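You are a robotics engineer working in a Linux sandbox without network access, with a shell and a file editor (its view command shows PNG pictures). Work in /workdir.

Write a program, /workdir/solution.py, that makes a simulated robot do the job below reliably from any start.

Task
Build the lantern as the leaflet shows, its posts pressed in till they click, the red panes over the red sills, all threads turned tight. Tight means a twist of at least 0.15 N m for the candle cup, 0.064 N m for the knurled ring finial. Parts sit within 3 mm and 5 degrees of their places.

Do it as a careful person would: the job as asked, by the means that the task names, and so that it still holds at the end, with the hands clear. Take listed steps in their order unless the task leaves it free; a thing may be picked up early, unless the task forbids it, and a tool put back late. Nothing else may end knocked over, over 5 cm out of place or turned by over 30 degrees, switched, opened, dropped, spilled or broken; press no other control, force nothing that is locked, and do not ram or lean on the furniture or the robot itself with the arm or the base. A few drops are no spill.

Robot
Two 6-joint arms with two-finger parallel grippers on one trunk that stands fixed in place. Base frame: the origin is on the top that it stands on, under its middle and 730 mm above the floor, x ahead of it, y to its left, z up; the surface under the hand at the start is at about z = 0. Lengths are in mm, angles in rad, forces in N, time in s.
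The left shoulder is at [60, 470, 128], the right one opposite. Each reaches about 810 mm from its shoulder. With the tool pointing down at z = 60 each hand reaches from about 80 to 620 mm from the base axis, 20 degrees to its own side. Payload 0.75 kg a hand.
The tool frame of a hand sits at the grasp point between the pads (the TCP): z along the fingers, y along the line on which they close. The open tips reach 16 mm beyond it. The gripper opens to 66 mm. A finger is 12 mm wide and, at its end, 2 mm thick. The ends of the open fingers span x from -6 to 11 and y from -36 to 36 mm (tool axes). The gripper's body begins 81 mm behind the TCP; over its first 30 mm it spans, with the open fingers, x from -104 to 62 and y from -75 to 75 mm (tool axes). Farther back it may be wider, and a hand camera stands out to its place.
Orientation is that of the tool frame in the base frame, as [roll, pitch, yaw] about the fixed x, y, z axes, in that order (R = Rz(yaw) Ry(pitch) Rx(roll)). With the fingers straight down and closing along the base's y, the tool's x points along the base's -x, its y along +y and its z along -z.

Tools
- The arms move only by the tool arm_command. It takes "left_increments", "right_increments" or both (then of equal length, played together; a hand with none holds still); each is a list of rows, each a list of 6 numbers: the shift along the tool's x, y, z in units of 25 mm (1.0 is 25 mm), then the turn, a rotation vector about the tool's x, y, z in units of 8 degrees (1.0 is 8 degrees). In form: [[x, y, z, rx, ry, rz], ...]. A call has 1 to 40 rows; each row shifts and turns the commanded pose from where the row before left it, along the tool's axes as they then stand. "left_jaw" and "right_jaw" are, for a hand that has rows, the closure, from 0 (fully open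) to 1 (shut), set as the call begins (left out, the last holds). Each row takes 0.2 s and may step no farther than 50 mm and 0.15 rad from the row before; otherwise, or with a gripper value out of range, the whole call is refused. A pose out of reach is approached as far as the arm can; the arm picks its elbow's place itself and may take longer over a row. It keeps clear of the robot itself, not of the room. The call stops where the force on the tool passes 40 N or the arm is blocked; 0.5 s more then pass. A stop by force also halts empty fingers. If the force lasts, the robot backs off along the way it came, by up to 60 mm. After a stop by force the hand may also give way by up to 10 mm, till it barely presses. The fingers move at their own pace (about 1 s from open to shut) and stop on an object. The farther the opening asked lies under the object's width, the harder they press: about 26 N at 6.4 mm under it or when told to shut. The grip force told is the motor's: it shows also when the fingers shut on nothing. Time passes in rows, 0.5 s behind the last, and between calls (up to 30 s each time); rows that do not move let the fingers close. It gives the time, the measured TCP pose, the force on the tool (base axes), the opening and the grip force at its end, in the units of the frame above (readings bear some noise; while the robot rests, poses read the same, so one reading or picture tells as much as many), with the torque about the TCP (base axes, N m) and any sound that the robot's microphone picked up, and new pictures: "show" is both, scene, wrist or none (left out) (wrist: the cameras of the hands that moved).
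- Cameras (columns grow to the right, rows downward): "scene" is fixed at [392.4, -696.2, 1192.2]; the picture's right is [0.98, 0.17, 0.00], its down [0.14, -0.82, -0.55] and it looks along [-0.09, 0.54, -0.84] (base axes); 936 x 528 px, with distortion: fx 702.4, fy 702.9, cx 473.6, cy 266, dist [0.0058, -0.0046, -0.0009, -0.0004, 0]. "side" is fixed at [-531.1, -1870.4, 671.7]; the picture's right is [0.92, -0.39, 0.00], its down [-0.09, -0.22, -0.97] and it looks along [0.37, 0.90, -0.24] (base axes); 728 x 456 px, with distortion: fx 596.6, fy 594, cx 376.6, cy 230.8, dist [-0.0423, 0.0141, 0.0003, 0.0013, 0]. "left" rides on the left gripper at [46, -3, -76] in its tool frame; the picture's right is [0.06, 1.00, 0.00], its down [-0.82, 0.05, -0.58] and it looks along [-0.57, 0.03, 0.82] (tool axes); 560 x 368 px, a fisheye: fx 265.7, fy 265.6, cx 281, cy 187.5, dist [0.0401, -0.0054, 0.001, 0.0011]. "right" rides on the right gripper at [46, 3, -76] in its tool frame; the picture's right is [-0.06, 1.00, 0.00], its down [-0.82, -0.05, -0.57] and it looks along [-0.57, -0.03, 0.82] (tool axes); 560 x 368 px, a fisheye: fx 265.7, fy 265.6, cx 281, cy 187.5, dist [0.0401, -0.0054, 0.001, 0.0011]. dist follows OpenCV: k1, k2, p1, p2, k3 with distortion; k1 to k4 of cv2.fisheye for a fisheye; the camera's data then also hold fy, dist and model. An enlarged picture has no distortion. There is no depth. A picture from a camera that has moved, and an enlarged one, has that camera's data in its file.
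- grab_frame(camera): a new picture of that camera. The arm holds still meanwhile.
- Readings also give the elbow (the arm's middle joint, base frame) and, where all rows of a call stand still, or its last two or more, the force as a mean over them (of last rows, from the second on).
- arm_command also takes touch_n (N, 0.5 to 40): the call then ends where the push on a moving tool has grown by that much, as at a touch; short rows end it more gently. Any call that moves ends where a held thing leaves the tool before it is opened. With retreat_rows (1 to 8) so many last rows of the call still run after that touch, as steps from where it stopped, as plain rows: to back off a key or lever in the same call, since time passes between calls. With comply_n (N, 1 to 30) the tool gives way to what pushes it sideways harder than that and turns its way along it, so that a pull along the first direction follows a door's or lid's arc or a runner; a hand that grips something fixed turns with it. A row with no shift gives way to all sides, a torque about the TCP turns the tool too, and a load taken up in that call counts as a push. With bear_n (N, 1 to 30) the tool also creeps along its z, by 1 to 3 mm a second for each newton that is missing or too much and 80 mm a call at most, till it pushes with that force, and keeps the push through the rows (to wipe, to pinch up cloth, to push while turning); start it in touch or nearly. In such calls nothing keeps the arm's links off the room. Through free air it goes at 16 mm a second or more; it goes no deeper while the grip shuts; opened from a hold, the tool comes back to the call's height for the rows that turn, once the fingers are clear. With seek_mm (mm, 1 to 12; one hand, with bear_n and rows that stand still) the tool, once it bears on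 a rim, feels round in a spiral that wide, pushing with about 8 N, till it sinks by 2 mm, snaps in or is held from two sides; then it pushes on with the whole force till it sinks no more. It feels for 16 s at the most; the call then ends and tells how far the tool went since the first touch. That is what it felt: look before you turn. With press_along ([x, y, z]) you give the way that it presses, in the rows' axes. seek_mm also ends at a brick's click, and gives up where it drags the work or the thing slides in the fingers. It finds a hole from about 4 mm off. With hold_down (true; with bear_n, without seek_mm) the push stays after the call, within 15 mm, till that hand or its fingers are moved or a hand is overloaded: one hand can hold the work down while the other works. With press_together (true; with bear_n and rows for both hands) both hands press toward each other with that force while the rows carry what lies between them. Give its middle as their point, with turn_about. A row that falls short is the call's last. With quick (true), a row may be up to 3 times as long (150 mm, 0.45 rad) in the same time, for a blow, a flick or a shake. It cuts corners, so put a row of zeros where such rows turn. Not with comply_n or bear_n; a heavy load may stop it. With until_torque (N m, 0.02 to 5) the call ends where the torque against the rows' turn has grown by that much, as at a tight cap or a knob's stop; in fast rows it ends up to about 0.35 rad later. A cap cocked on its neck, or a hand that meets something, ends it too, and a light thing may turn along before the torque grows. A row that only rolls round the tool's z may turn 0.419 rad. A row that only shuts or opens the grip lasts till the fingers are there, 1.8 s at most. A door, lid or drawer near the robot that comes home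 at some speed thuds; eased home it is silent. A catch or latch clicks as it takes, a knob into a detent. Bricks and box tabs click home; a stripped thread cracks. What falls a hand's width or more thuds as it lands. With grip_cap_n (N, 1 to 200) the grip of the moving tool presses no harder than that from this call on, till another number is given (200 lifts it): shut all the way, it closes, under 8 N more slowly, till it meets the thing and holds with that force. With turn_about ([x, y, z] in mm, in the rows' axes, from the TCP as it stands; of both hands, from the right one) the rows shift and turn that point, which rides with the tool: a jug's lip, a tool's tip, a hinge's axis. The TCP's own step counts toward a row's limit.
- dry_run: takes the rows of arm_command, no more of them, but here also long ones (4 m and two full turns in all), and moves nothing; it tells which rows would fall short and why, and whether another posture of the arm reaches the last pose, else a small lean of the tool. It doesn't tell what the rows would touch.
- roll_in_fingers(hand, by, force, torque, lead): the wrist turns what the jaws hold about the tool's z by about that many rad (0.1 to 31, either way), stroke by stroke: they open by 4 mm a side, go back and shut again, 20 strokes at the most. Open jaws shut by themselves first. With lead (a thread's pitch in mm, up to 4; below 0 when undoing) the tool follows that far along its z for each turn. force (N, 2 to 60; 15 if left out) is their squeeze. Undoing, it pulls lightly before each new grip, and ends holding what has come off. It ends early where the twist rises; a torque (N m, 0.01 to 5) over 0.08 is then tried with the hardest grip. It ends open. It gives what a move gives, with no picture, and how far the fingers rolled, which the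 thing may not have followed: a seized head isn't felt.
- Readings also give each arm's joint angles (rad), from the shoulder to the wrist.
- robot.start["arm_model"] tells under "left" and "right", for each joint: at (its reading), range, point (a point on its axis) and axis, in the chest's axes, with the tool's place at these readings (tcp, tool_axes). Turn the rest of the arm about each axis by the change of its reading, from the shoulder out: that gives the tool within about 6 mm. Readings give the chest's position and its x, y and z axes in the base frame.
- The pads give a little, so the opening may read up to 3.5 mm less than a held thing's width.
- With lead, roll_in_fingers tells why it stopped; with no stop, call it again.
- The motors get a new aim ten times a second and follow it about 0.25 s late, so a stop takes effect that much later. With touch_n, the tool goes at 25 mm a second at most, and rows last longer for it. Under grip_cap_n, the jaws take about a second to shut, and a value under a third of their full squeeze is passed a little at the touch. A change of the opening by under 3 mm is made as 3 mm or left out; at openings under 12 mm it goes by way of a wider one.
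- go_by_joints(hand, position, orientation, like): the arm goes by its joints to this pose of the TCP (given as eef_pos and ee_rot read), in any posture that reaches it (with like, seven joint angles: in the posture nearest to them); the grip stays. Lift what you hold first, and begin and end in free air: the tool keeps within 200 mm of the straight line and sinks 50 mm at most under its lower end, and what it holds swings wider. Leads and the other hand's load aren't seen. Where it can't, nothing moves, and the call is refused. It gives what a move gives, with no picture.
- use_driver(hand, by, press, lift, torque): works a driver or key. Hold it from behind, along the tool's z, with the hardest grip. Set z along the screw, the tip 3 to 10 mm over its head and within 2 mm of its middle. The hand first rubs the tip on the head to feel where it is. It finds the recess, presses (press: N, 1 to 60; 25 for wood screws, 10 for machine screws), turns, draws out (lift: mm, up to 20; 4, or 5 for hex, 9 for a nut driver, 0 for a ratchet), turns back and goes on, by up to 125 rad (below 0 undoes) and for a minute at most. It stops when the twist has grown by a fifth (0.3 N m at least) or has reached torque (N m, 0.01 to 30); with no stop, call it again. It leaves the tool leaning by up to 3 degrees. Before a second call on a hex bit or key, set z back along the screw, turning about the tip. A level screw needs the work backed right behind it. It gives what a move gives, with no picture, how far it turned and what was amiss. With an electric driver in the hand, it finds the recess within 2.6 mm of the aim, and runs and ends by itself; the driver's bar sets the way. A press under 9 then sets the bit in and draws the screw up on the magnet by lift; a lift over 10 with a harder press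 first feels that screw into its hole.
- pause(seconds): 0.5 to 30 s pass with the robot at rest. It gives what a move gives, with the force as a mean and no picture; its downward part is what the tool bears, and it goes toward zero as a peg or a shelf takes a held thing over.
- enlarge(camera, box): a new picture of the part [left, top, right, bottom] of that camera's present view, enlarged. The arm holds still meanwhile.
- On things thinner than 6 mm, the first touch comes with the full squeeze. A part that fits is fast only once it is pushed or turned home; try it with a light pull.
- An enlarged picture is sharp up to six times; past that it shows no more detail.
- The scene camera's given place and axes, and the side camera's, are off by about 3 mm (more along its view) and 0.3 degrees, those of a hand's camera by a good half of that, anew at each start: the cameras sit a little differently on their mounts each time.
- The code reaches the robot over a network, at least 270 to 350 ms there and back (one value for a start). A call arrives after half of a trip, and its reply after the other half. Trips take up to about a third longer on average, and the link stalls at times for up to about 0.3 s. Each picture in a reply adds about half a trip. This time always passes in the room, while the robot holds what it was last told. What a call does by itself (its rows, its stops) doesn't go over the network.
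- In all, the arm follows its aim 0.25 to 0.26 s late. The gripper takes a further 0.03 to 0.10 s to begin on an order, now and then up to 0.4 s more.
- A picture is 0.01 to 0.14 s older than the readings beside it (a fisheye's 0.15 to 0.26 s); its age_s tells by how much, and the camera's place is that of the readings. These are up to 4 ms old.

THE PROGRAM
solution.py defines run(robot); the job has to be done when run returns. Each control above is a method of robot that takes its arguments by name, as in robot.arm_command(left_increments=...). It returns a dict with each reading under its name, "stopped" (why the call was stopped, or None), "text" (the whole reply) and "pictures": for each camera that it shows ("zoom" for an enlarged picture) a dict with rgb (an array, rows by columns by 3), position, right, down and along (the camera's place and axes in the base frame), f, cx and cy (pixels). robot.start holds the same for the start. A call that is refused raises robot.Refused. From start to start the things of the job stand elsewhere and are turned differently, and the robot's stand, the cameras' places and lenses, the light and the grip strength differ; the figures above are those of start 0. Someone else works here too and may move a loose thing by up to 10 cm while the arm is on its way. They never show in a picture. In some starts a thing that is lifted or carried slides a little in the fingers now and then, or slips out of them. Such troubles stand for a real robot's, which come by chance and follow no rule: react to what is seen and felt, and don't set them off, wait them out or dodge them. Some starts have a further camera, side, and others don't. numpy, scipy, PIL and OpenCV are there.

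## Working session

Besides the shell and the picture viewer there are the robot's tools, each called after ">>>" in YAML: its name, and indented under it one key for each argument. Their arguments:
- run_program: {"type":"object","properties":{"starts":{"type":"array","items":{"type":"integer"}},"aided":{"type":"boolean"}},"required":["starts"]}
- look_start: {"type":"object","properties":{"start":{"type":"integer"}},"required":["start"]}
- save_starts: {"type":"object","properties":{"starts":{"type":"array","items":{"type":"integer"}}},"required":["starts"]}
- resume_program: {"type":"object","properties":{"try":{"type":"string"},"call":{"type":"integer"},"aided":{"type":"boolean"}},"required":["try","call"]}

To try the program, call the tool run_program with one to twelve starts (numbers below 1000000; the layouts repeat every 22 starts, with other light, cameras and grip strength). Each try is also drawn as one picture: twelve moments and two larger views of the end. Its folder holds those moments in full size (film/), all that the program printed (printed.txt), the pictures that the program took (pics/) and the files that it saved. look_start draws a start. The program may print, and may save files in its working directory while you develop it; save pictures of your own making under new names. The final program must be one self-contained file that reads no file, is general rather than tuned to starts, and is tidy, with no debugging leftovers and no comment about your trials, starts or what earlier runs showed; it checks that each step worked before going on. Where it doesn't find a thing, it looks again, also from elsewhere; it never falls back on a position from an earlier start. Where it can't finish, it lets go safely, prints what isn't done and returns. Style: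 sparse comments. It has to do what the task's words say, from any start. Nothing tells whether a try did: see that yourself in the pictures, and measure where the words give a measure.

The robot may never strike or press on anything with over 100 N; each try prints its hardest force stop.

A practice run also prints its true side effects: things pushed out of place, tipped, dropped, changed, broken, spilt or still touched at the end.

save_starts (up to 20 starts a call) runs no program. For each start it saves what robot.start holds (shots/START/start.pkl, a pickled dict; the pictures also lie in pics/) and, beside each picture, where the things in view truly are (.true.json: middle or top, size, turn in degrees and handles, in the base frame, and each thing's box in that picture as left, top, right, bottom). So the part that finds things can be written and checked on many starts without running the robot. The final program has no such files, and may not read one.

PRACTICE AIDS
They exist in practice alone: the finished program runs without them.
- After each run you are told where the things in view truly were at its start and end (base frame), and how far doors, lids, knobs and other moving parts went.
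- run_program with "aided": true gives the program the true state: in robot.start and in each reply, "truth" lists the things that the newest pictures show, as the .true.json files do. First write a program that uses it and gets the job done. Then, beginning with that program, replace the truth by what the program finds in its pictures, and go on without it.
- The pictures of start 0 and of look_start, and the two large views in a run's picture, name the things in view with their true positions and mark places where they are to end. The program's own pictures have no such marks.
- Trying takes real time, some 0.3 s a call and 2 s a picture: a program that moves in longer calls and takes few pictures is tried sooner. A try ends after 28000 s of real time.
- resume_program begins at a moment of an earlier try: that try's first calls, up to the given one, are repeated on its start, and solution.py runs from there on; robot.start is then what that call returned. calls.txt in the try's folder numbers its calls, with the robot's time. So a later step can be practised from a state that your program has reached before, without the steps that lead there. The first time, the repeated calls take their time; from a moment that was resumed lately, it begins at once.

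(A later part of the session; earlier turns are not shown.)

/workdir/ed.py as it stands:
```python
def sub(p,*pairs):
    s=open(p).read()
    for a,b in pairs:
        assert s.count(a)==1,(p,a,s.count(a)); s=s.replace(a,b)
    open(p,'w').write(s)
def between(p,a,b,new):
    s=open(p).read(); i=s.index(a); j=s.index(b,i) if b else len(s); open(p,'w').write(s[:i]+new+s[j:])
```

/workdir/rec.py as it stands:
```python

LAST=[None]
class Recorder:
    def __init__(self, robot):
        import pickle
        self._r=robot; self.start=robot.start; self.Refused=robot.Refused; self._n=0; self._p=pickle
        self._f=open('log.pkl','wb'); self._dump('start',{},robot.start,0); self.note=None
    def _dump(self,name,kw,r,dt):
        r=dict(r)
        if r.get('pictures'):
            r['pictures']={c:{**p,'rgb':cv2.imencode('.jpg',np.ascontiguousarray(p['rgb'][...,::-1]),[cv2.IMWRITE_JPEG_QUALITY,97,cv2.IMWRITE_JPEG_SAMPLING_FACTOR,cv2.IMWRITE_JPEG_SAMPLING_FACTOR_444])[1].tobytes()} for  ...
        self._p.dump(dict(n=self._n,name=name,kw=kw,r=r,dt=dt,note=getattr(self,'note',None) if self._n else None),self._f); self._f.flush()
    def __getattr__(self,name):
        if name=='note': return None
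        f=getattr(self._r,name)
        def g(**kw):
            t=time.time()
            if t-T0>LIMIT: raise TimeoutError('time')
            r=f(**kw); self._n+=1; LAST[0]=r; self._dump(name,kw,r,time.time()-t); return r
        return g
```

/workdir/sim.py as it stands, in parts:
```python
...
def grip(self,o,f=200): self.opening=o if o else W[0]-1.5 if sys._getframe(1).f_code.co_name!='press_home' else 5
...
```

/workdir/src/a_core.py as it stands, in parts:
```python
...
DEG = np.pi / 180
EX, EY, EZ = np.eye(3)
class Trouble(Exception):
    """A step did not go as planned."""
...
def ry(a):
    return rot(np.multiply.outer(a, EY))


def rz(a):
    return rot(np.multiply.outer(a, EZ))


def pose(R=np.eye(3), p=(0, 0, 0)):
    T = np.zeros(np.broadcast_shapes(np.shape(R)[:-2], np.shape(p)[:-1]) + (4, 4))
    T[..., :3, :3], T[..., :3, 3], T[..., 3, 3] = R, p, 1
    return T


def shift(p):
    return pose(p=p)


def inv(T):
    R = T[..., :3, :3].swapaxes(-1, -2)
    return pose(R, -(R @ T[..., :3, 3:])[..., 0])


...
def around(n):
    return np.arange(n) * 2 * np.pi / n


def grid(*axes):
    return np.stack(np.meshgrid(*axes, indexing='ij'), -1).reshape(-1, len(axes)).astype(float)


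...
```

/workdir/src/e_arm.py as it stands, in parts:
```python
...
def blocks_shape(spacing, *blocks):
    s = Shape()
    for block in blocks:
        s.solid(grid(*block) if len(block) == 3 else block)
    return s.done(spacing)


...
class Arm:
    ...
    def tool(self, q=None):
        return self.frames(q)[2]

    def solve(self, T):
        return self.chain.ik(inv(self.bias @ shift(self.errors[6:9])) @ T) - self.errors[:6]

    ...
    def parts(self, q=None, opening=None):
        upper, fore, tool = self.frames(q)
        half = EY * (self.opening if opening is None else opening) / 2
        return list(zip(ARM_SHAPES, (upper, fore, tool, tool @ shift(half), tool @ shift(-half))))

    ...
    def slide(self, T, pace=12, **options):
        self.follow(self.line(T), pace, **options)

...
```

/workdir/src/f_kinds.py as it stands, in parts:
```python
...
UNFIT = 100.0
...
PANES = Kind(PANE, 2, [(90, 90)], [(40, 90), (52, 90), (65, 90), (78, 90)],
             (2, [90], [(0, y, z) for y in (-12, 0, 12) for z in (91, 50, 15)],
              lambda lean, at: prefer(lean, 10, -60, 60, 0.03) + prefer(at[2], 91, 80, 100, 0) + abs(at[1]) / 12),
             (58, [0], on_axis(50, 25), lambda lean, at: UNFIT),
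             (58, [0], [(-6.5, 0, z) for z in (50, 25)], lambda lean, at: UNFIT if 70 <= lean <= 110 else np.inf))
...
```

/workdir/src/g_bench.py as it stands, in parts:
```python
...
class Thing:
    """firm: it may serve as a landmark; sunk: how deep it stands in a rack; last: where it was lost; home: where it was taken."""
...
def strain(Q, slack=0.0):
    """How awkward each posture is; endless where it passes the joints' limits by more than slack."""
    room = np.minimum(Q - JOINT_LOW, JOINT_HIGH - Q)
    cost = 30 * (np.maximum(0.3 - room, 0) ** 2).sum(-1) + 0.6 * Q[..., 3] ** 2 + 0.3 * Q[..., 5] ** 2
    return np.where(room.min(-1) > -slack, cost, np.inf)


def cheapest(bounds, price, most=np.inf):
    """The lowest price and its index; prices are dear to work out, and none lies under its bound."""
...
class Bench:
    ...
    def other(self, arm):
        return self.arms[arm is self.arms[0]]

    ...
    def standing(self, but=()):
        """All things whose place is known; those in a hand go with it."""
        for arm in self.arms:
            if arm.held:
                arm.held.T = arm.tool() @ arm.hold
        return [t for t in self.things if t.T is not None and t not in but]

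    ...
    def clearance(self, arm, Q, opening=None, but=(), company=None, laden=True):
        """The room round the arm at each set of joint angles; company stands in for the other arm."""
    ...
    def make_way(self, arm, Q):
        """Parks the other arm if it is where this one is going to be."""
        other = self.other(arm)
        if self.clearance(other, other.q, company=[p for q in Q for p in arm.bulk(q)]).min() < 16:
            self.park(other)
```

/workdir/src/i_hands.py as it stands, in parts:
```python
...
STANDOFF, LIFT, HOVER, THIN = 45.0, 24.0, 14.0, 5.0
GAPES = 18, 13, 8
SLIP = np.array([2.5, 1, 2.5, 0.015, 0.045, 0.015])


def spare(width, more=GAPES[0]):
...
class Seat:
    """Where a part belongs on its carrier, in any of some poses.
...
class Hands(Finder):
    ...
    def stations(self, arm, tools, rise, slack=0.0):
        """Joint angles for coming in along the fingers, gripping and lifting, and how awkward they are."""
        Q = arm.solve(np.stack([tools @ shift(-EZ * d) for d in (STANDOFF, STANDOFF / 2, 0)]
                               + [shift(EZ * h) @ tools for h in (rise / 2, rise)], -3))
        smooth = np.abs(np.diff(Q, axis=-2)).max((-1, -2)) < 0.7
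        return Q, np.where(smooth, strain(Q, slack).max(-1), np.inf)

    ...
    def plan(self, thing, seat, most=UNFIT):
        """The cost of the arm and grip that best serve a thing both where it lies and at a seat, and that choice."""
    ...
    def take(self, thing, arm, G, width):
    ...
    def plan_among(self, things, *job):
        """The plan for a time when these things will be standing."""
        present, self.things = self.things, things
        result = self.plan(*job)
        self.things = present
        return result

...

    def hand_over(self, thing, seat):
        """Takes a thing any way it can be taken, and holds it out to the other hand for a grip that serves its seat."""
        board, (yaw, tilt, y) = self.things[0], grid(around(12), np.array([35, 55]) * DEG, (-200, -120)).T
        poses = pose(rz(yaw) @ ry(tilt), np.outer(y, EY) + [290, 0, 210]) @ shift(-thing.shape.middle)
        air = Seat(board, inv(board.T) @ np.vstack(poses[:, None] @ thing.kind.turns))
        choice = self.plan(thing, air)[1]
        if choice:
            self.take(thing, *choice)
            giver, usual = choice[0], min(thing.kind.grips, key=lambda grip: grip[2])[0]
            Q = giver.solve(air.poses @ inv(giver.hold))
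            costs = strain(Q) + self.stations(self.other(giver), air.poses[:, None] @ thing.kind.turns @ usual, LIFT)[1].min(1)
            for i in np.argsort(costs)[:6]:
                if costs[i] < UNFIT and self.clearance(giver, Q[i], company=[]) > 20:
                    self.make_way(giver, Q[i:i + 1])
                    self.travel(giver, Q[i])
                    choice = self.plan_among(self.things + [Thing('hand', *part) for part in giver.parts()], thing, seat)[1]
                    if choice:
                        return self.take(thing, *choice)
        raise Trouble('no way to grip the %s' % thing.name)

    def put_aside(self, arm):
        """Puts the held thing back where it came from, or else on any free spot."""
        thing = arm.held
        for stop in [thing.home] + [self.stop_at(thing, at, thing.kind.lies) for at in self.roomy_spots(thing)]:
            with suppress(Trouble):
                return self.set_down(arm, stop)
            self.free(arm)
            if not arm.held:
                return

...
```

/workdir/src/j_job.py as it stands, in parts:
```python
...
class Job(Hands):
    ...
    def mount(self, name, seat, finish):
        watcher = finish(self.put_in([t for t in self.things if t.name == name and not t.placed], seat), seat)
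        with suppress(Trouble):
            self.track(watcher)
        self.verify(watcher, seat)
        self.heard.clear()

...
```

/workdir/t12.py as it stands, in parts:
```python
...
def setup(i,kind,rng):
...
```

```bash
cd /workdir && python - <<'E'
from ed import *
sub('src/i_hands.py',("""            for i in np.argsort(costs)[:6]:
                if costs[i] < UNFIT and self.clearance(giver, Q[i], company=[]) > 20:
""","""            costs[self.clearance(giver, Q, company=[]) < 25] = np.inf
            for i in np.argsort(costs)[:6]:
                if costs[i] < UNFIT:
"""),("[290, 0, 210]","[310, 0, 230]"))
E
export OMP_NUM_THREADS=1 OPENBLAS_NUM_THREADS=1
cat > t13.py <<'E'
from t12 import *
_t=Bench.travel
def travel(s,arm,goal,*a,**k):
    if sys._getframe(1).f_code.co_name=='hand_over': print('  travel',arm.q,goal,s.clearance(arm,[arm.q,goal]),why(s,arm,arm.q,arm.opening,[arm.held]),np.sort(sys._getframe(1).f_locals['costs'])[:8])
    return _t(s,arm,goal,*a,**k)
Bench.travel=travel
for i in map(int,sys.argv[1:]):
    j,step,t,k=setup(i,PANES,np.random.default_rng(i)); OUT.clear(); OUT.append('')
    try: j.mount(*step)
    except Trouble as e: OUT.append('TROUBLE %s'%e)
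    print(i,*OUT)
E
python t13.py 8 10 14 22 1 23 15
```

```text
  travel [ 0.85  0.67  1.22 -0.    1.25 -0.18] [ 0.74  0.13  1.52  0.49  1.11 -0.97] [11.3 45. ] [(16.3, 'palm', 'post'), (23.3, 'palm', 'brass pane')] [0.8  1.5  1.66 1.77 2.39 2.51  inf  inf]
  travel [ 0.74  0.13  1.52  0.49  1.11 -0.97] [ 0.91  0.03  1.62  0.1   0.89 -0.18] [45. 45.] [(94.7, 'f2', 'post'), (108.4, 'f1', 'post')] [0.8  1.5  1.66 1.77 2.39 2.51  inf  inf]
  travel [ 0.91  0.03  1.62  0.1   0.89 -0.18] [ 0.68  0.55  0.96  0.59  1.83 -1.84] [45. 45.] [(95.8, 'f1', 'post'), (105.8, 'f2', 'post')] [0.8  1.5  1.66 1.77 2.39 2.51  inf  inf]
  travel [ 0.68  0.55  0.96  0.59  1.83 -1.84] [ 0.66  0.32  1.28  0.61  1.47 -1.47] [45. 45.] [(87.4, 'f2', 'post'), (95.8, 'f2', 'post')] [0.8  1.5  1.66 1.77 2.39 2.51  inf  inf]
  travel [ 0.66  0.32  1.28  0.61  1.47 -1.47] [ 0.53 -0.03  1.68  0.56  1.21 -1.17] [45. 45.] [(89.6, 'f2', 'post'), (109.8, 'f2', 'post')] [0.8  1.5  1.66 1.77 2.39 2.51  inf  inf]
  travel [ 0.53 -0.03  1.68  0.56  1.21 -1.17] [ 0.48  0.17  1.46  0.61  1.54 -1.64] [45. 45.] [(107.5, 'f1', 'ped'), (120.9, 'f2', 'brass pane')] [0.8  1.5  1.66 1.77 2.39 2.51  inf  inf]
8  r90e TROUBLE no way to grip the red pane
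  travel [0.67 0.68 1.21 0.   1.25 2.63] [ 0.74  0.13  1.52  0.49  1.11 -0.97] [21.8 45. ] [(21.8, 'f2', 'brass pane'), (26.5, 'f1', 'board')] [0.8  1.48 1.66 1.78 2.35 2.48  inf  inf]
  travel [ 0.74  0.13  1.52  0.49  1.11 -0.97] [ 0.91  0.03  1.62  0.1   0.89 -0.17] [45. 45.] [(91.0, 'f2', 'post'), (118.1, 'f2', 'brass pane')] [0.8  1.48 1.66 1.78 2.35 2.48  inf  inf]
  travel [ 0.91  0.03  1.62  0.1   0.89 -0.17] [ 0.68  0.55  0.96  0.59  1.83 -1.84] [45. 45.] [(102.7, 'f2', 'post'), (107.8, 'f1', 'post')] [0.8  1.48 1.66 1.78 2.35 2.48  inf  inf]
  travel [ 0.68  0.55  0.96  0.59  1.83 -1.84] [ 0.66  0.32  1.28  0.61  1.47 -1.47] [45. 45.] [(82.8, 'f2', 'post'), (110.8, 'f2', 'brass pane')] [0.8  1.48 1.66 1.78 2.35 2.48  inf  inf]
  travel [ 0.66  0.32  1.28  0.61  1.47 -1.47] [ 0.53 -0.03  1.68  0.56  1.21 -1.17] [45. 45.] [(86.2, 'f2', 'post'), (117.9, 'f2', 'brass pane')] [0.8  1.48 1.66 1.78 2.35 2.48  inf  inf]
  travel [ 0.53 -0.03  1.68  0.56  1.21 -1.17] [ 0.48  0.17  1.46  0.61  1.54 -1.64] [45. 45.] [(107.5, 'f1', 'ped'), (118.2, 'f2', 'brass pane')] [0.8  1.48 1.66 1.78 2.35 2.48  inf  inf]
10  r90e TROUBLE no way to grip the red pane
  travel [ 0.67  0.23  1.88 -0.    1.03  1.73] [ 0.74  0.13  1.52  0.49  1.11 -0.97] [ 1.22 45.  ] [(11.3, 'f2', 'brass pane'), (13.3, 'f1', 'brass pane')] [0.8  1.47 1.66 1.78 2.34 2.47  inf  inf]
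14  r90e TROUBLE no clear way for the right arm
  travel [0.76 0.66 1.24 0.   1.24 2.76] [ 0.74  0.13  1.52  0.49  1.11 -0.97] [24. 45.] [(26.5, 'f1', 'board'), (26.5, 'f2', 'board')] [0.8  1.48 1.66 1.77 2.37 2.49  inf  inf]
  travel [ 0.74  0.13  1.52  0.49  1.11 -0.97] [ 0.91  0.03  1.62  0.1   0.89 -0.18] [45. 45.] [(102.7, 'f2', 'post'), (116.3, 'f2', 'brass pane')] [0.8  1.48 1.66 1.77 2.37 2.49  inf  inf]
  travel [ 0.91  0.03  1.62  0.1   0.89 -0.18] [ 0.68  0.55  0.95  0.59  1.83 -1.84] [45. 45.] [(114.0, 'f2', 'post'), (115.4, 'f1', 'post')] [0.8  1.48 1.66 1.77 2.37 2.49  inf  inf]
  travel [ 0.68  0.55  0.95  0.59  1.83 -1.84] [ 0.66  0.32  1.28  0.61  1.47 -1.47] [45. 45.] [(87.4, 'f2', 'post'), (116.5, 'f2', 'brass pane')] [0.8  1.48 1.66 1.77 2.37 2.49  inf  inf]
  travel [ 0.66  0.32  1.28  0.61  1.47 -1.47] [ 0.53 -0.03  1.68  0.56  1.21 -1.17] [45. 45.] [(91.4, 'f2', 'post'), (116.3, 'f2', 'brass pane')] [0.8  1.48 1.66 1.77 2.37 2.49  inf  inf]
  travel [ 0.53 -0.03  1.68  0.56  1.21 -1.17] [ 0.48  0.17  1.46  0.61  1.54 -1.64] [45. 45.] [(107.5, 'f1', 'ped'), (116.4, 'f2', 'brass pane')] [0.8  1.48 1.66 1.77 2.37 2.49  inf  inf]
22  r90e TROUBLE no way to grip the red pane
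  travel [ 0.5   0.84  1.    0.    1.3  -0.79] [ 0.74  0.13  1.52  0.49  1.11 -0.97] [12.41 45.  ] [(16.9, 'f1', 'brass pane'), (19.5, 'f1', 'board')] [0.8  1.47 1.66 1.77 2.35 2.48  inf  inf]
  travel [ 0.74  0.13  1.52  0.49  1.11 -0.97] [ 0.91  0.03  1.62  0.1   0.89 -0.17] [45. 45.] [(82.8, 'f1', 'post'), (82.8, 'f2', 'post')] [0.8  1.47 1.66 1.77 2.35 2.48  inf  inf]
  travel [ 0.91  0.03  1.62  0.1   0.89 -0.17] [ 0.68  0.55  0.95  0.59  1.83 -1.84] [45. 45.] [(82.8, 'f1', 'post'), (82.8, 'f2', 'post')] [0.8  1.47 1.66 1.77 2.35 2.48  inf  inf]
  travel [ 0.68  0.55  0.95  0.59  1.83 -1.84] [ 0.66  0.32  1.28  0.61  1.47 -1.47] [45. 45.] [(82.8, 'f2', 'post'), (82.8, 'f2', 'post')] [0.8  1.47 1.66 1.77 2.35 2.48  inf  inf]
  travel [ 0.66  0.32  1.28  0.61  1.47 -1.47] [ 0.53 -0.03  1.68  0.56  1.21 -1.17] [45. 45.] [(82.8, 'f1', 'post'), (82.8, 'f2', 'post')] [0.8  1.47 1.66 1.77 2.35 2.48  inf  inf]
  travel [ 0.53 -0.03  1.68  0.56  1.21 -1.17] [ 0.48  0.17  1.46  0.61  1.54 -1.64] [45. 45.] [(97.7, 'f2', 'post'), (107.5, 'f1', 'ped')] [0.8  1.47 1.66 1.77 2.35 2.48  inf  inf]
1  r90e TROUBLE no way to grip the red pane
  travel [ 0.63  0.68  1.21 -0.    1.25  1.91] [ 0.69  0.09  1.61  0.52  1.09 -1.04] [-0.78 45.  ] [(15.1, 'f2', 'other'), (20.6, 'f2', 'brass pane')] [0.86 1.48 1.71 1.84 2.42 2.55  inf  inf]
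23  r90e TROUBLE no clear way for the right arm
15  TROUBLE no way to grip the brass pane
```

```bash
cd /workdir && python - <<'E'
from ed import *
between('src/i_hands.py','    def hand_over','    def put_aside','''    def hold_out(self, arm, air):
        """Holds a thing where the other hand gets at it best; gives all that this hand then has to mind."""
        kind = arm.held.kind
        usual = min(kind.grips, key=lambda grip: grip[2])[0]
        Q = arm.solve(air.poses @ inv(arm.hold))
        costs = strain(Q) + self.stations(self.other(arm), air.poses[:, None] @ kind.turns @ usual, LIFT)[1].min(1)
        best = cheapest(costs, lambda i: costs[i] if self.clearance(arm, Q[i], company=[]) > 25 else np.inf)[1]
        if best is None:
            raise Trouble('no room to hand the %s over' % arm.held.name)
        arm.slide(shift(EZ * max(150 - arm.tool()[2, 3], 1)) @ arm.tool())
        self.make_way(arm, Q[[best]])
        self.travel(arm, Q[best])
        return self.standing() + [Thing('hand', *part) for part in arm.parts()]

    def hand_over(self, thing, seat):
        """Takes a fallen pane any way it can be taken, and passes it from hand to hand till the grip serves its seat."""
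        yaw, tilt, roll, y = grid(around(12), (35 * DEG, 55 * DEG), around(4), (-200, -120, 0)).T
        poses = pose(rz(yaw) @ ry(tilt) @ rz(roll), np.outer(y, EY) + [310, 0, 235]) @ shift(-thing.shape.middle)
        air = Seat(self.things[0], inv(self.things[0].T) @ poses)
        choice = self.plan(thing, air)[1]
        for attempt in range(3):
            if not choice:
                break
            self.take(thing, *choice)
            present = self.hold_out(choice[0], air)
            choice = self.plan_among(present, thing, seat)[1]
            if choice:
                return self.take(thing, *choice)
            choice = self.plan_among(present + [Thing('room for a grip', PANE_HEAD, thing.T)], thing, air)[1]
        raise Trouble('no way to grip the %s' % thing.name)

''')
sub('src/i_hands.py',("""0.045, 0.015])
""","""0.045, 0.015])
PANE_HEAD = blocks_shape(500, ((-15, 15), (-30, 30), (65, 100)))
"""))
E
export OMP_NUM_THREADS=1 OPENBLAS_NUM_THREADS=1
(timeout 550 python t12.py PANES $(seq 0 2 40) > o1.txt 2>&1 &); timeout 550 python t12.py PANES $(seq 1 2 41) > o2.txt 2>&1; sleep 10; cat o1.txt o2.txt
```

```text
 0 k13 [ 305. -297.   11.] h-157 r80e l50.... v6 3s
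 2 k13 [ 368. -123.   31.] h-67 r90e l30.... v0 3s
 4 k12 [ 387. -204.   31.] h-20 r90e l40.... v8 3s
 6 k10 [490. -87.  11.] h-69 r80e TROUBLE the right arm cannot reach there ['hold_out', 'slide', 'line'] 1s
 8 k12 [ 371. -113.   31.] h59 r90e TROUBLE no way to grip the red pane ['put_in', 'fetch', 'hand_over'] 3s
10 k12 [ 434. -172.   31.] h-112 r90e TROUBLE no way to grip the red pane ['put_in', 'fetch', 'hand_over'] 2s
12 k11 [ 362. -169.   31.] h13 r80e l50...... v6 3s
14 k8 [ 315. -264.   31.] h-60 r90e TROUBLE no way to grip the red pane ['put_in', 'fetch', 'hand_over'] 2s
16 k11 [ 305. -219.   31.] h-107 r90e l30.... v0 3s
18 k13 [ 277. -355.   11.] h141 r90e l40.... v0 2s
20 k13 [ 336. -207.   31.] h-54 r90e l0.... v0 3s
22 k12 [ 403. -142.   31.] h-114 r90e TROUBLE no way to grip the red pane ['put_in', 'fetch', 'hand_over'] 2s
24 k10 [ 438. -154.   31.] h-55 r90e TROUBLE no way to grip the red pane ['put_in', 'fetch', 'hand_over'] 2s
26 k13 [ 364. -342.   11.] h-22 r90e l40.... v0 2s
28 k11 [ 425. -270.   31.] h-68 r90e l30.... v0 3s
30 k8 [ 322. -106.   31.] h147 r110e l10.... v0 2s
32 k13 [ 414. -186.   31.] h3 r90e l0.... v0 3s
34 k8 [ 435. -207.   11.] h-96 r100e l10.... v0 2s
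36 k10 [ 316. -279.   31.] h-75 r90e TROUBLE no way to grip the red pane ['put_in', 'fetch', 'hand_over'] 2s
38 k9 [ 251. -185.   31.] h-2 r110e l40.... v0 2s
40 k11 [ 100. -274.    1.] h45 r90e l0.... v0 2s
 1 k10 [ 513. -223.   11.] h74 r90e TROUBLE no way to grip the red pane ['put_in', 'fetch', 'hand_over'] 2s
 3 k12 [ 276. -304.   31.] h27 r90e l0e TROUBLE no way to grip the red pane ['put_in', 'fetch', 'hand_over'] 5s
 5 k12 [ 359. -130.   31.] h-71 r90e l10.... v0 3s
 7 k13 [ 387. -227.   31.] h-120 r90e l40.... v0 3s
 9 k10 [ 316. -128.   31.] h104 r90e l40.... v8 3s
11 k8 [ 156. -202.   11.] h175 r90e l30.... v0 3s
13 k13 [ 274. -331.   11.] h-88 r90e l30.... v0 3s
15 k13 [ 449. -184.   31.] h-136 TROUBLE no way to grip the brass pane ['put_in', 'fetch', 'hand_over'] 1s
17 k12 [ 266. -139.   31.] h155 r80e l50.... v6 3s
19 k11 [ 399. -221.   31.] h-77 r90e l0..... v0 3s
21 k9 [ 478. -210.   11.] h79 r110e l50.... v13 2s
23 k8 [ 452. -212.   31.] h-73 r90e l20.... v0 3s
25 k11 [ 395. -254.   31.] h-142 TROUBLE no way to grip the brass pane ['put_in', 'fetch', 'hand_over'] 1s
27 k8 [ 345. -234.   31.] h-90 r90e l20.... v0 2s
29 k13 [ 262. -180.   31.] h-133 r70e l50.... v6 3s
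31 k11 [ 347. -207.   31.] h-19 r90e l30.... v0 2s
33 k13 [ 241. -290.   31.] h7 r90e l40.... v8 2s
35 k8 [ 458. -218.   11.] h91 TROUBLE no way to grip the brass pane ['put_in', 'fetch', 'hand_over'] 1s
37 k8 [ 311. -201.   31.] h-12 r100e l20.... v0 2s
39 k13 [ 400. -142.   31.] h1 r90e l30.... v0 3s
41 k11 [ 254. -264.   31.] h151 r90e l0..... v0 3s
```

```bash
cd /workdir && ls && wc -l src/*.py && cat mk.sh && cat exp12.py
```

```text
aims.py
b1.py
b2.py
b3.py
b4.py
b5.py
b6.py
b7.py
b8.py
cal1.py
cal2.py
cal3.py
cal4.py
cal5.py
cal6.py
cal7.py
calls.py
chk.py
cl.py
crop.py
dev.py
devtools.py
dist.py
ed.py
exp1.py
exp10.py
exp11.py
exp12.py
exp13.py
exp14.py
exp15.py
exp2.py
exp3.py
exp4.py
exp5.py
exp6.py
exp7.py
exp8.py
exp9.py
lg.py
log.txt
lv.sh
m_base.py
m_fin.py
m_fin2.py
m_fin3.py
m_parts.py
m_parts2.py
mem.py
mk.sh
mont.py
o1.txt
o2.txt
old
pics
rec.py
rp.py
runs
runv.py
shots
sim.py
solution.py
src
st.py
start0
sw.py
t1.py
t10.py
t11.py
t12.py
t13.py
t14.py
t2.py
t3.py
t4.py
t5.py
t6.py
t7.py
t8.py
t9.py
tab.py
tm.py
v
   107 src/a_core.py
    64 src/b_view.py
   276 src/c_fit.py
   144 src/d_parts.py
   266 src/e_arm.py
    57 src/f_kinds.py
   257 src/g_bench.py
   117 src/h_find.py
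   377 src/i_hands.py
   490 src/j_job.py
  2155 total
#!/bin/bash
# mk.sh EXP [RUN CALL]
cat src/*.py rec.py devtools.py $1 > solution.py
if [ -n "$2" ]; then echo "STATE=($3,'$(cat runs/$2/cp_$3.txt)')" >> solution.py; fi
python -c "import ast;ast.parse(open('solution.py').read())"

STOP=99; LIMIT=14000
_sills=Job.sort_sills
Job.sort_sills=lambda s:_sills(s) if s.first_red is None else None
_mount=Job.mount; MIS=[]
def mount(s,*a):
    try: return _mount(s,*a)
    except Trouble as e: MIS.append('%d:%s'%(REC[0]._n,str(e).replace('the ',''))); raise
Job.mount=mount
def body(robot):
    failed=[]
    if STATE: j=restore()
    else:
        j=Job(robot); j.done=0; j.prepare()
        for t in j.loose: log('FOUND',t.name,None if t.T is None else (t.centre.round(),round(np.arccos(np.clip(t.T[2,2],-1,1))/DEG)))
        checkpoint(j,'survey')
    try:
        for k,step in enumerate(j.steps()):
            if j.done<=k<STOP:
                if step[0]=='candle' and failed: continue
                log('STEP',k,step[0])
                try: j.persist(j.mount,*step)
                except Trouble as e:
                    failed.append(step[0]); log('FAILED',step[0],e); j.stand_back()
                    if len(failed)>1 or step[0] in ('post','crown ring','dome'): break
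                j.done=k+1; checkpoint(j,step[0])
        j.stand_back()
    finally: print('FAILED' if failed else 'OK',failed,j.done,'; '.join(MIS))
```

```bash
cd /workdir && cat src/a_core.py src/b_view.py src/c_fit.py
```

```text
from contextlib import suppress
from functools import lru_cache, partial

import cv2
import numpy as np
from scipy.ndimage import gaussian_filter1d
from scipy.spatial import ConvexHull
from scipy.spatial.transform import Rotation

DEG = np.pi / 180
EX, EY, EZ = np.eye(3)


class Trouble(Exception):
    """A step did not go as planned."""


# ---------------------------------------------------------------- geometry

def norm(v):
    return np.linalg.norm(v, axis=-1)


def unit(v):
    return np.asarray(v, float) / np.maximum(norm(v), 1e-12)[..., None]


def rot(v):
    v = np.array(v, float)
    return Rotation.from_rotvec(v.reshape(-1, 3)).as_matrix().reshape(v.shape + (3,))


def rotvec(R):
    return Rotation.from_matrix(np.array(R).reshape(-1, 3, 3)).as_rotvec().reshape(R.shape[:-1])


def rx(a):
    return rot(np.multiply.outer(a, EX))


def ry(a):
    return rot(np.multiply.outer(a, EY))


def rz(a):
    return rot(np.multiply.outer(a, EZ))


def pose(R=np.eye(3), p=(0, 0, 0)):
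    T = np.zeros(np.broadcast_shapes(np.shape(R)[:-2], np.shape(p)[:-1]) + (4, 4))
    T[..., :3, :3], T[..., :3, 3], T[..., 3, 3] = R, p, 1
    return T


def shift(p):
    return pose(p=p)


def inv(T):
    R = T[..., :3, :3].swapaxes(-1, -2)
    return pose(R, -(R @ T[..., :3, 3:])[..., 0])


def apply(T, P):
    """Points P carried by pose T; many poses give one set of points each."""
    P = np.asarray(P, float)
    return P @ T[..., :3, :3].swapaxes(-1, -2) + (T[..., None, :3, 3] if P.ndim > 1 else T[..., :3, 3])


def gap(A, B):
    """Shift and turn, in base axes, that take pose A to pose B."""
    turn = rotvec(B[..., :3, :3] @ A[..., :3, :3].swapaxes(-1, -2))
    return np.concatenate([B[..., :3, 3] - A[..., :3, 3], turn], -1)


def moved(T, d):
    return pose(rot(d[..., 3:]) @ T[..., :3, :3], T[..., :3, 3] + d[..., :3])


def wrap(a, period=2 * np.pi):
    return (a + period / 2) % period - period / 2


def heading(v):
    return np.arctan2(v[..., 1], v[..., 0])


def polar(r, a, z=0.0):
    return np.stack(np.broadcast_arrays(r * np.cos(a), r * np.sin(a), z), -1).astype(float)


def around(n):
    return np.arange(n) * 2 * np.pi / n


def grid(*axes):
    return np.stack(np.meshgrid(*axes, indexing='ij'), -1).reshape(-1, len(axes)).astype(float)


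def pointing(v):
    """Axes whose z lies along v."""
    return rz(heading(v)) @ ry(np.arccos(unit(v)[2]))


def down(yaw=0.0, lean=0.0):
    """Tool axes with the fingers down; the camera looks toward yaw, and lean tips the fingers that way."""
    return rz(yaw) @ ry(np.pi - lean)


# ---------------------------------------------------------------- pictures

class View:
    """One picture and its camera; T is the camera's pose in the base frame."""

    def __init__(self, data):
        self.rgb = data['rgb']
        self.size = np.array(self.rgb.shape[1::-1])
        self.f = np.array([data['f'], data.get('fy', data['f'])])
        self.c = np.array([data['cx'], data['cy']])
        self.kind, self.dist = data.get('model'), np.array(data.get('dist', ()), float)
        axes = np.array([data['right'], data['down'], data['along']], float).T
        self.T = pose(rot(rotvec(axes)), data['position'])
        self.blockers = []

    def pixels(self, C):
        z = np.maximum(C[..., 2:], 1e-3)
        xy = C[..., :2] / z
        if self.kind == 'fisheye':
            r = np.maximum(np.linalg.norm(C[..., :2], axis=-1, keepdims=True), 1e-9)
            t = np.minimum(np.arctan2(r, C[..., 2:]), 1.7)
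            xy = C[..., :2] / r * t * np.polyval(np.r_[self.dist[::-1], 1], t * t)
        elif self.kind:
            k1, k2, p1, p2, k3 = self.dist
            x, y = np.moveaxis(np.clip(xy, -1.3, 1.3), -1, 0)
            r2 = x * x + y * y
            g = r2 * (k1 + r2 * (k2 + r2 * k3))
            xy = xy + np.stack([x * g + 2 * p1 * x * y + p2 * (r2 + 2 * x * x),
                                y * g + 2 * p2 * x * y + p1 * (r2 + 2 * y * y)], -1)
        return xy * self.f + self.c

    def project(self, P):
        return self.pixels(apply(inv(self.T), P))

    def rays(self, uv):
        uv = np.asarray(uv, float)
        flat = uv.reshape(-1, 1, 2)
        K = np.array([[self.f[0], 0, self.c[0]], [0, self.f[1], self.c[1]], [0, 0, 1]])
        if self.kind == 'fisheye':
            xy = cv2.fisheye.undistortPoints(flat, K, self.dist)
        else:
            xy = cv2.undistortPoints(flat, K, self.dist if self.kind else None)
        d = np.c_[xy.reshape(-1, 2), np.ones(len(flat))] @ self.T[:3, :3].T
        return unit(d).reshape(uv.shape[:-1] + (3,))

    def on_plane(self, uv, z):
        d = self.rays(uv)
        return self.T[:3, 3] + d * ((z - self.T[2, 3]) / d[..., 2:])

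    def inside(self, uv, margin=0):
        return ((uv >= margin) & (uv <= self.size - 1 - margin)).all(-1)

    def scale(self, p):
        """Pixels to the millimetre at point p."""
        C = apply(inv(self.T), p)
        return self.f[0] / max(np.linalg.norm(C) if self.kind == 'fisheye' else C[2], 1)

    def box(self, points, margin=4):
        uv = self.project(points)
        lo = np.clip(uv.min(0) - margin, 0, self.size - 24)
        hi = np.clip(uv.max(0) + margin, lo + 24, self.size)
        return [int(v) for v in np.r_[lo, hi]]


# ---------------------------------------------------------------- edge models

def polygon(r, n, z=0.0, turn=0.0, at=(0, 0, 0)):
    return polar(r, turn + around(n), z) + at


def rectangle(x, y, z=0.0):
    return np.array([[x, y, z], [-x, y, z], [-x, -y, z], [x, -y, z]], float)


class Shape:
    """Edges that show in pictures, round walls that show as outlines, and convex solids that hide things."""

    def __init__(self, pass_mark=1.0):
        self.lines, self.walls, self.tubes, self.solids, self.pass_mark = [], [], [], [], pass_mark

    def line(self, a, b, weight=1.0):
        self.lines.append(np.r_[a, b, weight])

    def loop(self, points, weight=1.0):
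        for a, b in zip(points, np.roll(points, -1, 0)):
            self.line(a, b, weight)

    def circle(self, r, z, weight=1.0, at=(0, 0, 0)):
        self.loop(polygon(r * 1.002, 40, z, at=at), weight)

    def solid(self, points):
        self.solids.append(ConvexHull(points))

    def prism(self, low, high, top=1.0, sides=1.0, foot=0.0):
        self.solid(np.vstack([low, high]))
        for points, weight in ((high, top), (low, foot)):
            if weight:
                self.loop(points, weight)
        for a, b in zip(low, high) if sides else ():
            self.line(a, b, sides)

    def wall(self, profile, weight=1.0, solid=True, at=(0, 0, 0)):
        """A smooth round wall through the points (r, z), about an axis along z."""
        r, z = np.array(profile, float).T
        slope = np.gradient(r, z)
        for i in range(len(r) - 1 if weight else 0):
            self.walls.append([r[i], z[i], slope[i], r[i + 1], z[i + 1], slope[i + 1], weight, at[0], at[1]])
        if solid:
            self.solid(np.vstack([polygon(a, 14, b, at=at) for a, b in profile]))

    def tube(self, points, r, weight=1.0):
        self.tubes += [np.r_[a, b, weight, r] for a, b in zip(points[:-1], points[1:])]

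    def done(self, spacing=8):
        self.lines, self.walls = np.reshape(self.lines, (-1, 7)), np.reshape(self.walls, (-1, 9))
        self.tubes = np.reshape(self.tubes, (-1, 8))
        planes = [h.equations[np.unique(h.equations.round(3) + 0.0, axis=0, return_index=True)[1]] for h in self.solids]
        self.planes = np.vstack(planes).astype(np.float32)
        self.starts = np.cumsum([0] + [len(p) for p in planes[:-1]])
        self.corners = np.vstack([h.points[h.vertices] for h in self.solids])
        self.low, self.high = self.corners.min(0), self.corners.max(0)
        self.middle = (self.low + self.high) / 2
        P = np.vstack([np.linspace(a, np.linspace(b, c, int(2 * norm(c - b) / spacing) + 2),
                                   int(2 * max(norm(b - a), norm(c - a)) / spacing) + 2).reshape(-1, 3)
                       for h in self.solids for a, b, c in h.points[h.simplices]])
        P = P[np.argsort(-norm(P - self.middle))]
        self.points = P[np.unique(np.round(P / spacing), axis=0, return_index=True)[1]]
        return self

    def distance(self, P, cap):
        """How far each point lies outside, as far as that is less than cap."""
        d = np.maximum(self.low - P, P - self.high).max(1)
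        near = d < cap
        heights = P[near].astype(np.float32) @ self.planes[:, :3].T + self.planes[:, 3]
        d[near] = np.maximum(np.maximum.reduceat(heights, self.starts, 1).min(1), d[near])
        return d

    def segments(self, eye):
        r0, z0, s0, r1, z1, s1, weight, x, y = self.walls.T
        ex, ey, at = eye[0] - x, eye[1] - y, np.c_[x, y, 0 * x]
        c0, c1 = ((r + s * (eye[2] - z)) / np.maximum(np.hypot(ex, ey), 1e-6) for r, z, s in ((r0, z0, s0), (r1, z1, s1)))
        weight = weight * (np.maximum(np.abs(c0), np.abs(c1)) < 0.98)
        A, B = self.tubes[:, :3], self.tubes[:, 3:6]
        aside = unit(np.cross(B - A, eye - (A + B) / 2)) * self.tubes[:, 7:]
        out = [self.lines]
        for side in (-1, 1):
            a0, a1 = (np.arctan2(ey, ex) + side * np.arccos(np.clip(c, -1, 1)) for c in (c0, c1))
            out.append(np.c_[polar(r0, a0, z0) + at, polar(r1, a1, z1) + at, weight])
            out.append(np.c_[A + side * aside, B + side * aside, self.tubes[:, 6]])
        return np.vstack(out)

    def hides(self, eye, P, margin=-0.25):
        ray = np.where(np.abs(P - eye) < 1e-9, 1e-9, P - eye)
        a, b = (self.low - 3 - eye) / ray, (self.high + 3 - eye) / ray
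        hidden = np.maximum(np.minimum(a, b).max(1), 0) < np.minimum(np.maximum(a, b).min(1), 1)
        if hidden.any():
            near, far = (X.astype(np.float32) @ self.planes[:, :3].T + (self.planes[:, 3] - np.float32(margin))
                         for X in (P[hidden], eye))
            t = near / np.where(near == far, np.float32(1e-6), near - far)
            enter = np.maximum.reduceat(np.where(near > 0, np.where(far > 0, 2, t), 0), self.starts, 1)
            hidden[hidden] = (enter < np.minimum.reduceat(np.where(far > 0, t, 1), self.starts, 1)).any(1)
        return hidden


def outline(view, shape, T, others=(), step=5.0, bare=False):
    """Visible edge points of a shape at pose T: points, directions (both in base axes) and weights."""
    eye = view.T[:3, 3]
    S = shape.segments(apply(inv(T), eye))
    S = S[S[:, 6] > 0]
    A, B = apply(T, S[:, :3]), apply(T, S[:, 3:6])
    a, b = view.project(A), view.project(B)
    ends = np.r_[0, np.cumsum(np.minimum(np.linalg.norm(b - a, axis=1), 1500))]
    at = np.arange(0.5 * step, ends[-1], step)
    index = np.searchsorted(ends, at) - 1
    t = (at - ends[index]) / np.maximum(np.diff(ends)[index], 1e-9)
    D = (B - A)[index]
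    P, weight = A[index] + D * t[:, None], S[index, 6]
    keep = apply(inv(view.T), P)[:, 2] > 10
    blockers = [(shape, T, -0.25)] + [(s, U, -0.25) for s, U in others if s is not shape or U is not T]
    if not bare:
        keep &= view.inside(view.project(P), 4)
        blockers += [(s, view.T @ U, margin) for s, U, margin in view.blockers]
    for s, U, margin in blockers:
        if keep.any():
            R, p = U[:3, :3], U[:3, 3]
            keep[keep] = ~s.hides((eye - p) @ R, (P[keep] - p) @ R, margin)
    return P[keep], unit(D[keep]), weight[keep]


@lru_cache(3)
def smooth(view):
    return cv2.GaussianBlur(view.rgb.astype(np.float32), (0, 0), 0.7)


@lru_cache(8)
def edge_maps(view, spread):
    """How clearly, in per cent, an edge of each of 8 directions passes within some pixels of each pixel."""
    image = cv2.GaussianBlur(np.log(smooth(view) + 40), (0, 0), 0.7)
    gx, gy = (cv2.Sobel(image, cv2.CV_32F, i, 1 - i, scale=1 / 8) for i in (1, 0))
    xx, yy, xy = (cv2.GaussianBlur(np.einsum('ijk,ijk->ij', a, b), (0, 0), 0.8) for a, b in ((gx, gx), (gy, gy), (gx, gy)))
    size, angle = np.sqrt(np.hypot(xx - yy, 2 * xy)), np.arctan2(2 * xy, xx - yy)
    clear = 100 * size ** 2 / (size ** 2 + (0.03 + 2 * np.median(size)) ** 2)
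    disc = cv2.getStructuringElement(cv2.MORPH_ELLIPSE, (2 * int(spread * 0.6) + 1,) * 2)
    maps = np.empty((8,) + size.shape, np.int8)
    for k in range(8):
        aligned = clear * np.maximum(np.cos(angle - k * np.pi / 4), 0) ** 2
        maps[k] = np.rint(cv2.GaussianBlur(cv2.dilate(aligned, disc), (0, 0), 0.5 * spread))
    return maps - np.rint(0.7 * maps.mean(0)).astype(np.int8)


def normals(view, P, D):
    uv = view.project(P)
    along = unit(view.project(P + 0.2 * D) - uv)
    return uv, along, along[..., ::-1] * [-1, 1]


def match(view, P, D, weight, motions, spread):
    """Scores many rigid motions of a set of edge points."""
    maps = edge_maps(view, spread)
    normal = normals(view, P, D)[2]
    bins = np.round(np.arctan2(normal[:, 1], normal[:, 0]) * 8 / np.pi).astype(int) % 8
    M = (inv(view.T) @ motions).astype(np.float32)
    uv = view.pixels(np.einsum('hij,nj->hni', M[:, :3, :3], P.astype(np.float32), optimize=True) + M[:, None, :3, 3])
    u, v = np.moveaxis(np.clip(np.rint(uv), 0, view.size - 1).astype(int), -1, 0)
    return (maps[bins, v, u] * view.inside(uv, 2)) @ weight / 100


def edge_candidates(view, uv, along, normal, reach):
    """Offsets and clearness of the strongest edges across each model edge."""
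    d = np.arange(-reach - 2, reach + 3)
    across = uv[:, None] + normal[:, None] * d[:, None]
    profile = sum(cv2.remap(smooth(view), (across + s * along[:, None]).astype(np.float32), None,
                            cv2.INTER_CUBIC, borderMode=cv2.BORDER_REPLICATE) for s in range(-2, 3)) / 5
    g = np.linalg.norm(profile[:, 2:] - profile[:, :-2], axis=2) * 0.7 / (profile.mean((1, 2))[:, None] + 40)
    a, b, c = g[:, :-2], g[:, 1:-1], g[:, 2:]
    offset = d[2:-2] + np.clip(0.5 * (a - c) / np.minimum(a - 2 * b + c, -1e-9), -0.5, 0.5)
    floor = 0.02 + 2 * np.percentile(g, 30)
    clear = b * b / (b * b + floor ** 2) * (b >= a) * (b > c) * (0.4 + 0.6 * b / (b.max(1, keepdims=True) + 1e-9))
    best = np.argsort(-clear, 1)[:, :2 + reach // 3]
    return np.take_along_axis(offset, best, 1), np.take_along_axis(clear, best, 1)


def motion(frame, x):
    """Rigid motions from shifts and turns along a frame's axes."""
    return frame @ pose(rot(x[..., 3:]), x[..., :3]) @ inv(frame)


def covariance(sigma):
    return np.diag(np.square(sigma)) if np.ndim(sigma) == 1 else sigma


def carry(cov, A, B):
    """The covariance of a motion, given along the axes of frame A, along those of frame B."""
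    T = inv(B) @ A
    R = T[:3, :3]
    J = np.block([[R, np.cross(T[:3, 3], R.T).T], [0 * R, R]])
    return J @ covariance(cov) @ J.T


class Fit:
    """Moves a rigid group of things, [(shape, pose)], till its edges lie on those of a picture.

    sigma says how far it may be off along and about the axes of frame: six spreads, or their covariance.
    score is the share of its edges that were met, proof the same for the direction in which fewest were."""

    def __init__(self, view, things, frame, sigma, others=(), search=True, effort=3):
        self.view, self.things, self.frame, self.others = view, things, frame, list(others)
        self.prior, self.random = np.linalg.inv(covariance(sigma)), np.random.default_rng(0)
        self.x, self.info = np.zeros(6), np.zeros((6, 6))
        self.score = self.proof = self.count = 0
        if search:
            self.search()
        for reach, width, rounds in ((14, 2.4, effort), (7, 1.4, effort // 2), (3, 0.8, 0))[not effort:]:
            self.refine(reach, width, rounds)
        self.M = motion(frame, self.x)
        self.T = self.M @ things[0][1]
        self.cov = np.linalg.inv(self.info + self.prior)
        self.sound = self.count > 15 and self.score + max(self.proof, 0.3) > things[0][0].pass_mark

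    def samples(self, step, most):
        """Edge points, their directions and weights, and the pixels across each edge for each unit of motion."""
        view, R = self.view, self.frame[:3, :3]
        things = [(s, motion(self.frame, self.x) @ T) for s, T in self.things]
        P, D, w = map(np.concatenate, zip(*[outline(view, s, T, things + self.others, step) for s, T in things]))
        pick = self.random.permutation(len(P))[:most]
        P, D, w = P[pick], D[pick], w[pick]
        uv, _, normal = normals(view, P, D)
        g = np.stack([((view.project(P + 0.1 * e) - uv) * normal).sum(1) / 0.1 for e in np.eye(3)], 1)
        return P, D, w, np.c_[g @ R, np.cross(P - self.frame[:3, 3] - R @ self.x[:3], g) @ R]

    def scatter(self, X, cov, count):
        steps = self.random.normal(size=(count, 6)) @ np.linalg.cholesky(cov).T
        return np.vstack([X, X[self.random.integers(len(X), size=count)] + steps])

    def search(self):
        """Tries many motions at random, from coarse to fine."""
        P, D, w, J = self.samples(6, 260)
        if len(P) < 3:
            return
        H, X, cov = J.T @ J / len(J), self.x[None], 1.7 * np.linalg.inv(self.prior)
        spread = np.sqrt(np.trace(H @ cov))
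        for tolerance in [t for t in (16, 10, 6, 4) if t < 0.6 * spread] + [2.5, 2.5]:
            X = self.scatter(X, cov, 1500)
            score = match(self.view, P, D, w, motion(self.frame, X), tolerance) / w.sum()
            X = X[np.argsort(0.004 * (X @ self.prior * X).sum(1) - score)[:25]]
            cov = np.linalg.inv(H / (0.3 * tolerance) ** 2 + 4 * self.prior)
        self.x = X[0]

    def refine(self, reach, width, rounds):
        """Draws the edges to the nearest in the picture; close parallel ones mislead, hence rounds of many starts."""
        P, D, w, J = self.samples(5, 400 if rounds else 3000)
        if len(P) < 3:
            return
        uv, along, normal = normals(self.view, P, D)
        offset, clear = (np.float32(v).T[:, None] for v in edge_candidates(self.view, uv, along, normal, reach))
        squares, w, J = (J[:, :, None] * J[:, None]).reshape(len(J), -1), np.float32(w), np.float32(J)

        def nearness(X, s):
            misses = offset - np.float32(X - self.x) @ J.T
            return clear * np.exp(np.maximum(np.float32(-0.5 / s ** 2) * misses ** 2, -30))

        X = np.array([self.x, 0 * self.x] if rounds else [self.x])
        for turn in range(max(rounds, 1)):
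            cov = np.linalg.inv(squares.mean(0).reshape(6, 6) * ((4 + 2 * turn) / reach) ** 2 + self.prior)
            X = self.scatter(X, cov, 60 * bool(rounds))
            for s in np.geomspace(width, 0.5 * width, 6):
                near = nearness(X, s)
                found = near.sum(0) + 1e-12
                k = w * found / (found + 0.12) / (12 * s * s)
                info = (k @ squares).reshape(-1, 6, 6)
                pull = (k * (near * offset).sum(0) / found) @ J - self.prior @ self.x
                X = self.x + np.linalg.solve(info + self.prior, pull[..., None])[..., 0]
            met = np.minimum(1.5 * nearness(X, 1.0).max(0), 1)
            order = np.unique(np.round((X @ self.prior * X).sum(1) - met @ w / 3, 1), return_index=True)[1]
            X, met, self.info = X[order[:6]], met[order[0]], info[order[0]]
        self.x, self.score, self.count = X[0], met @ w / w.sum(), len(w)
        sectors = w[:, None] * np.cos(heading(normal)[:, None] - around(6) / 2) ** 8
        self.proof = (met @ sectors / (sectors.sum(0) + 2)).min()
```

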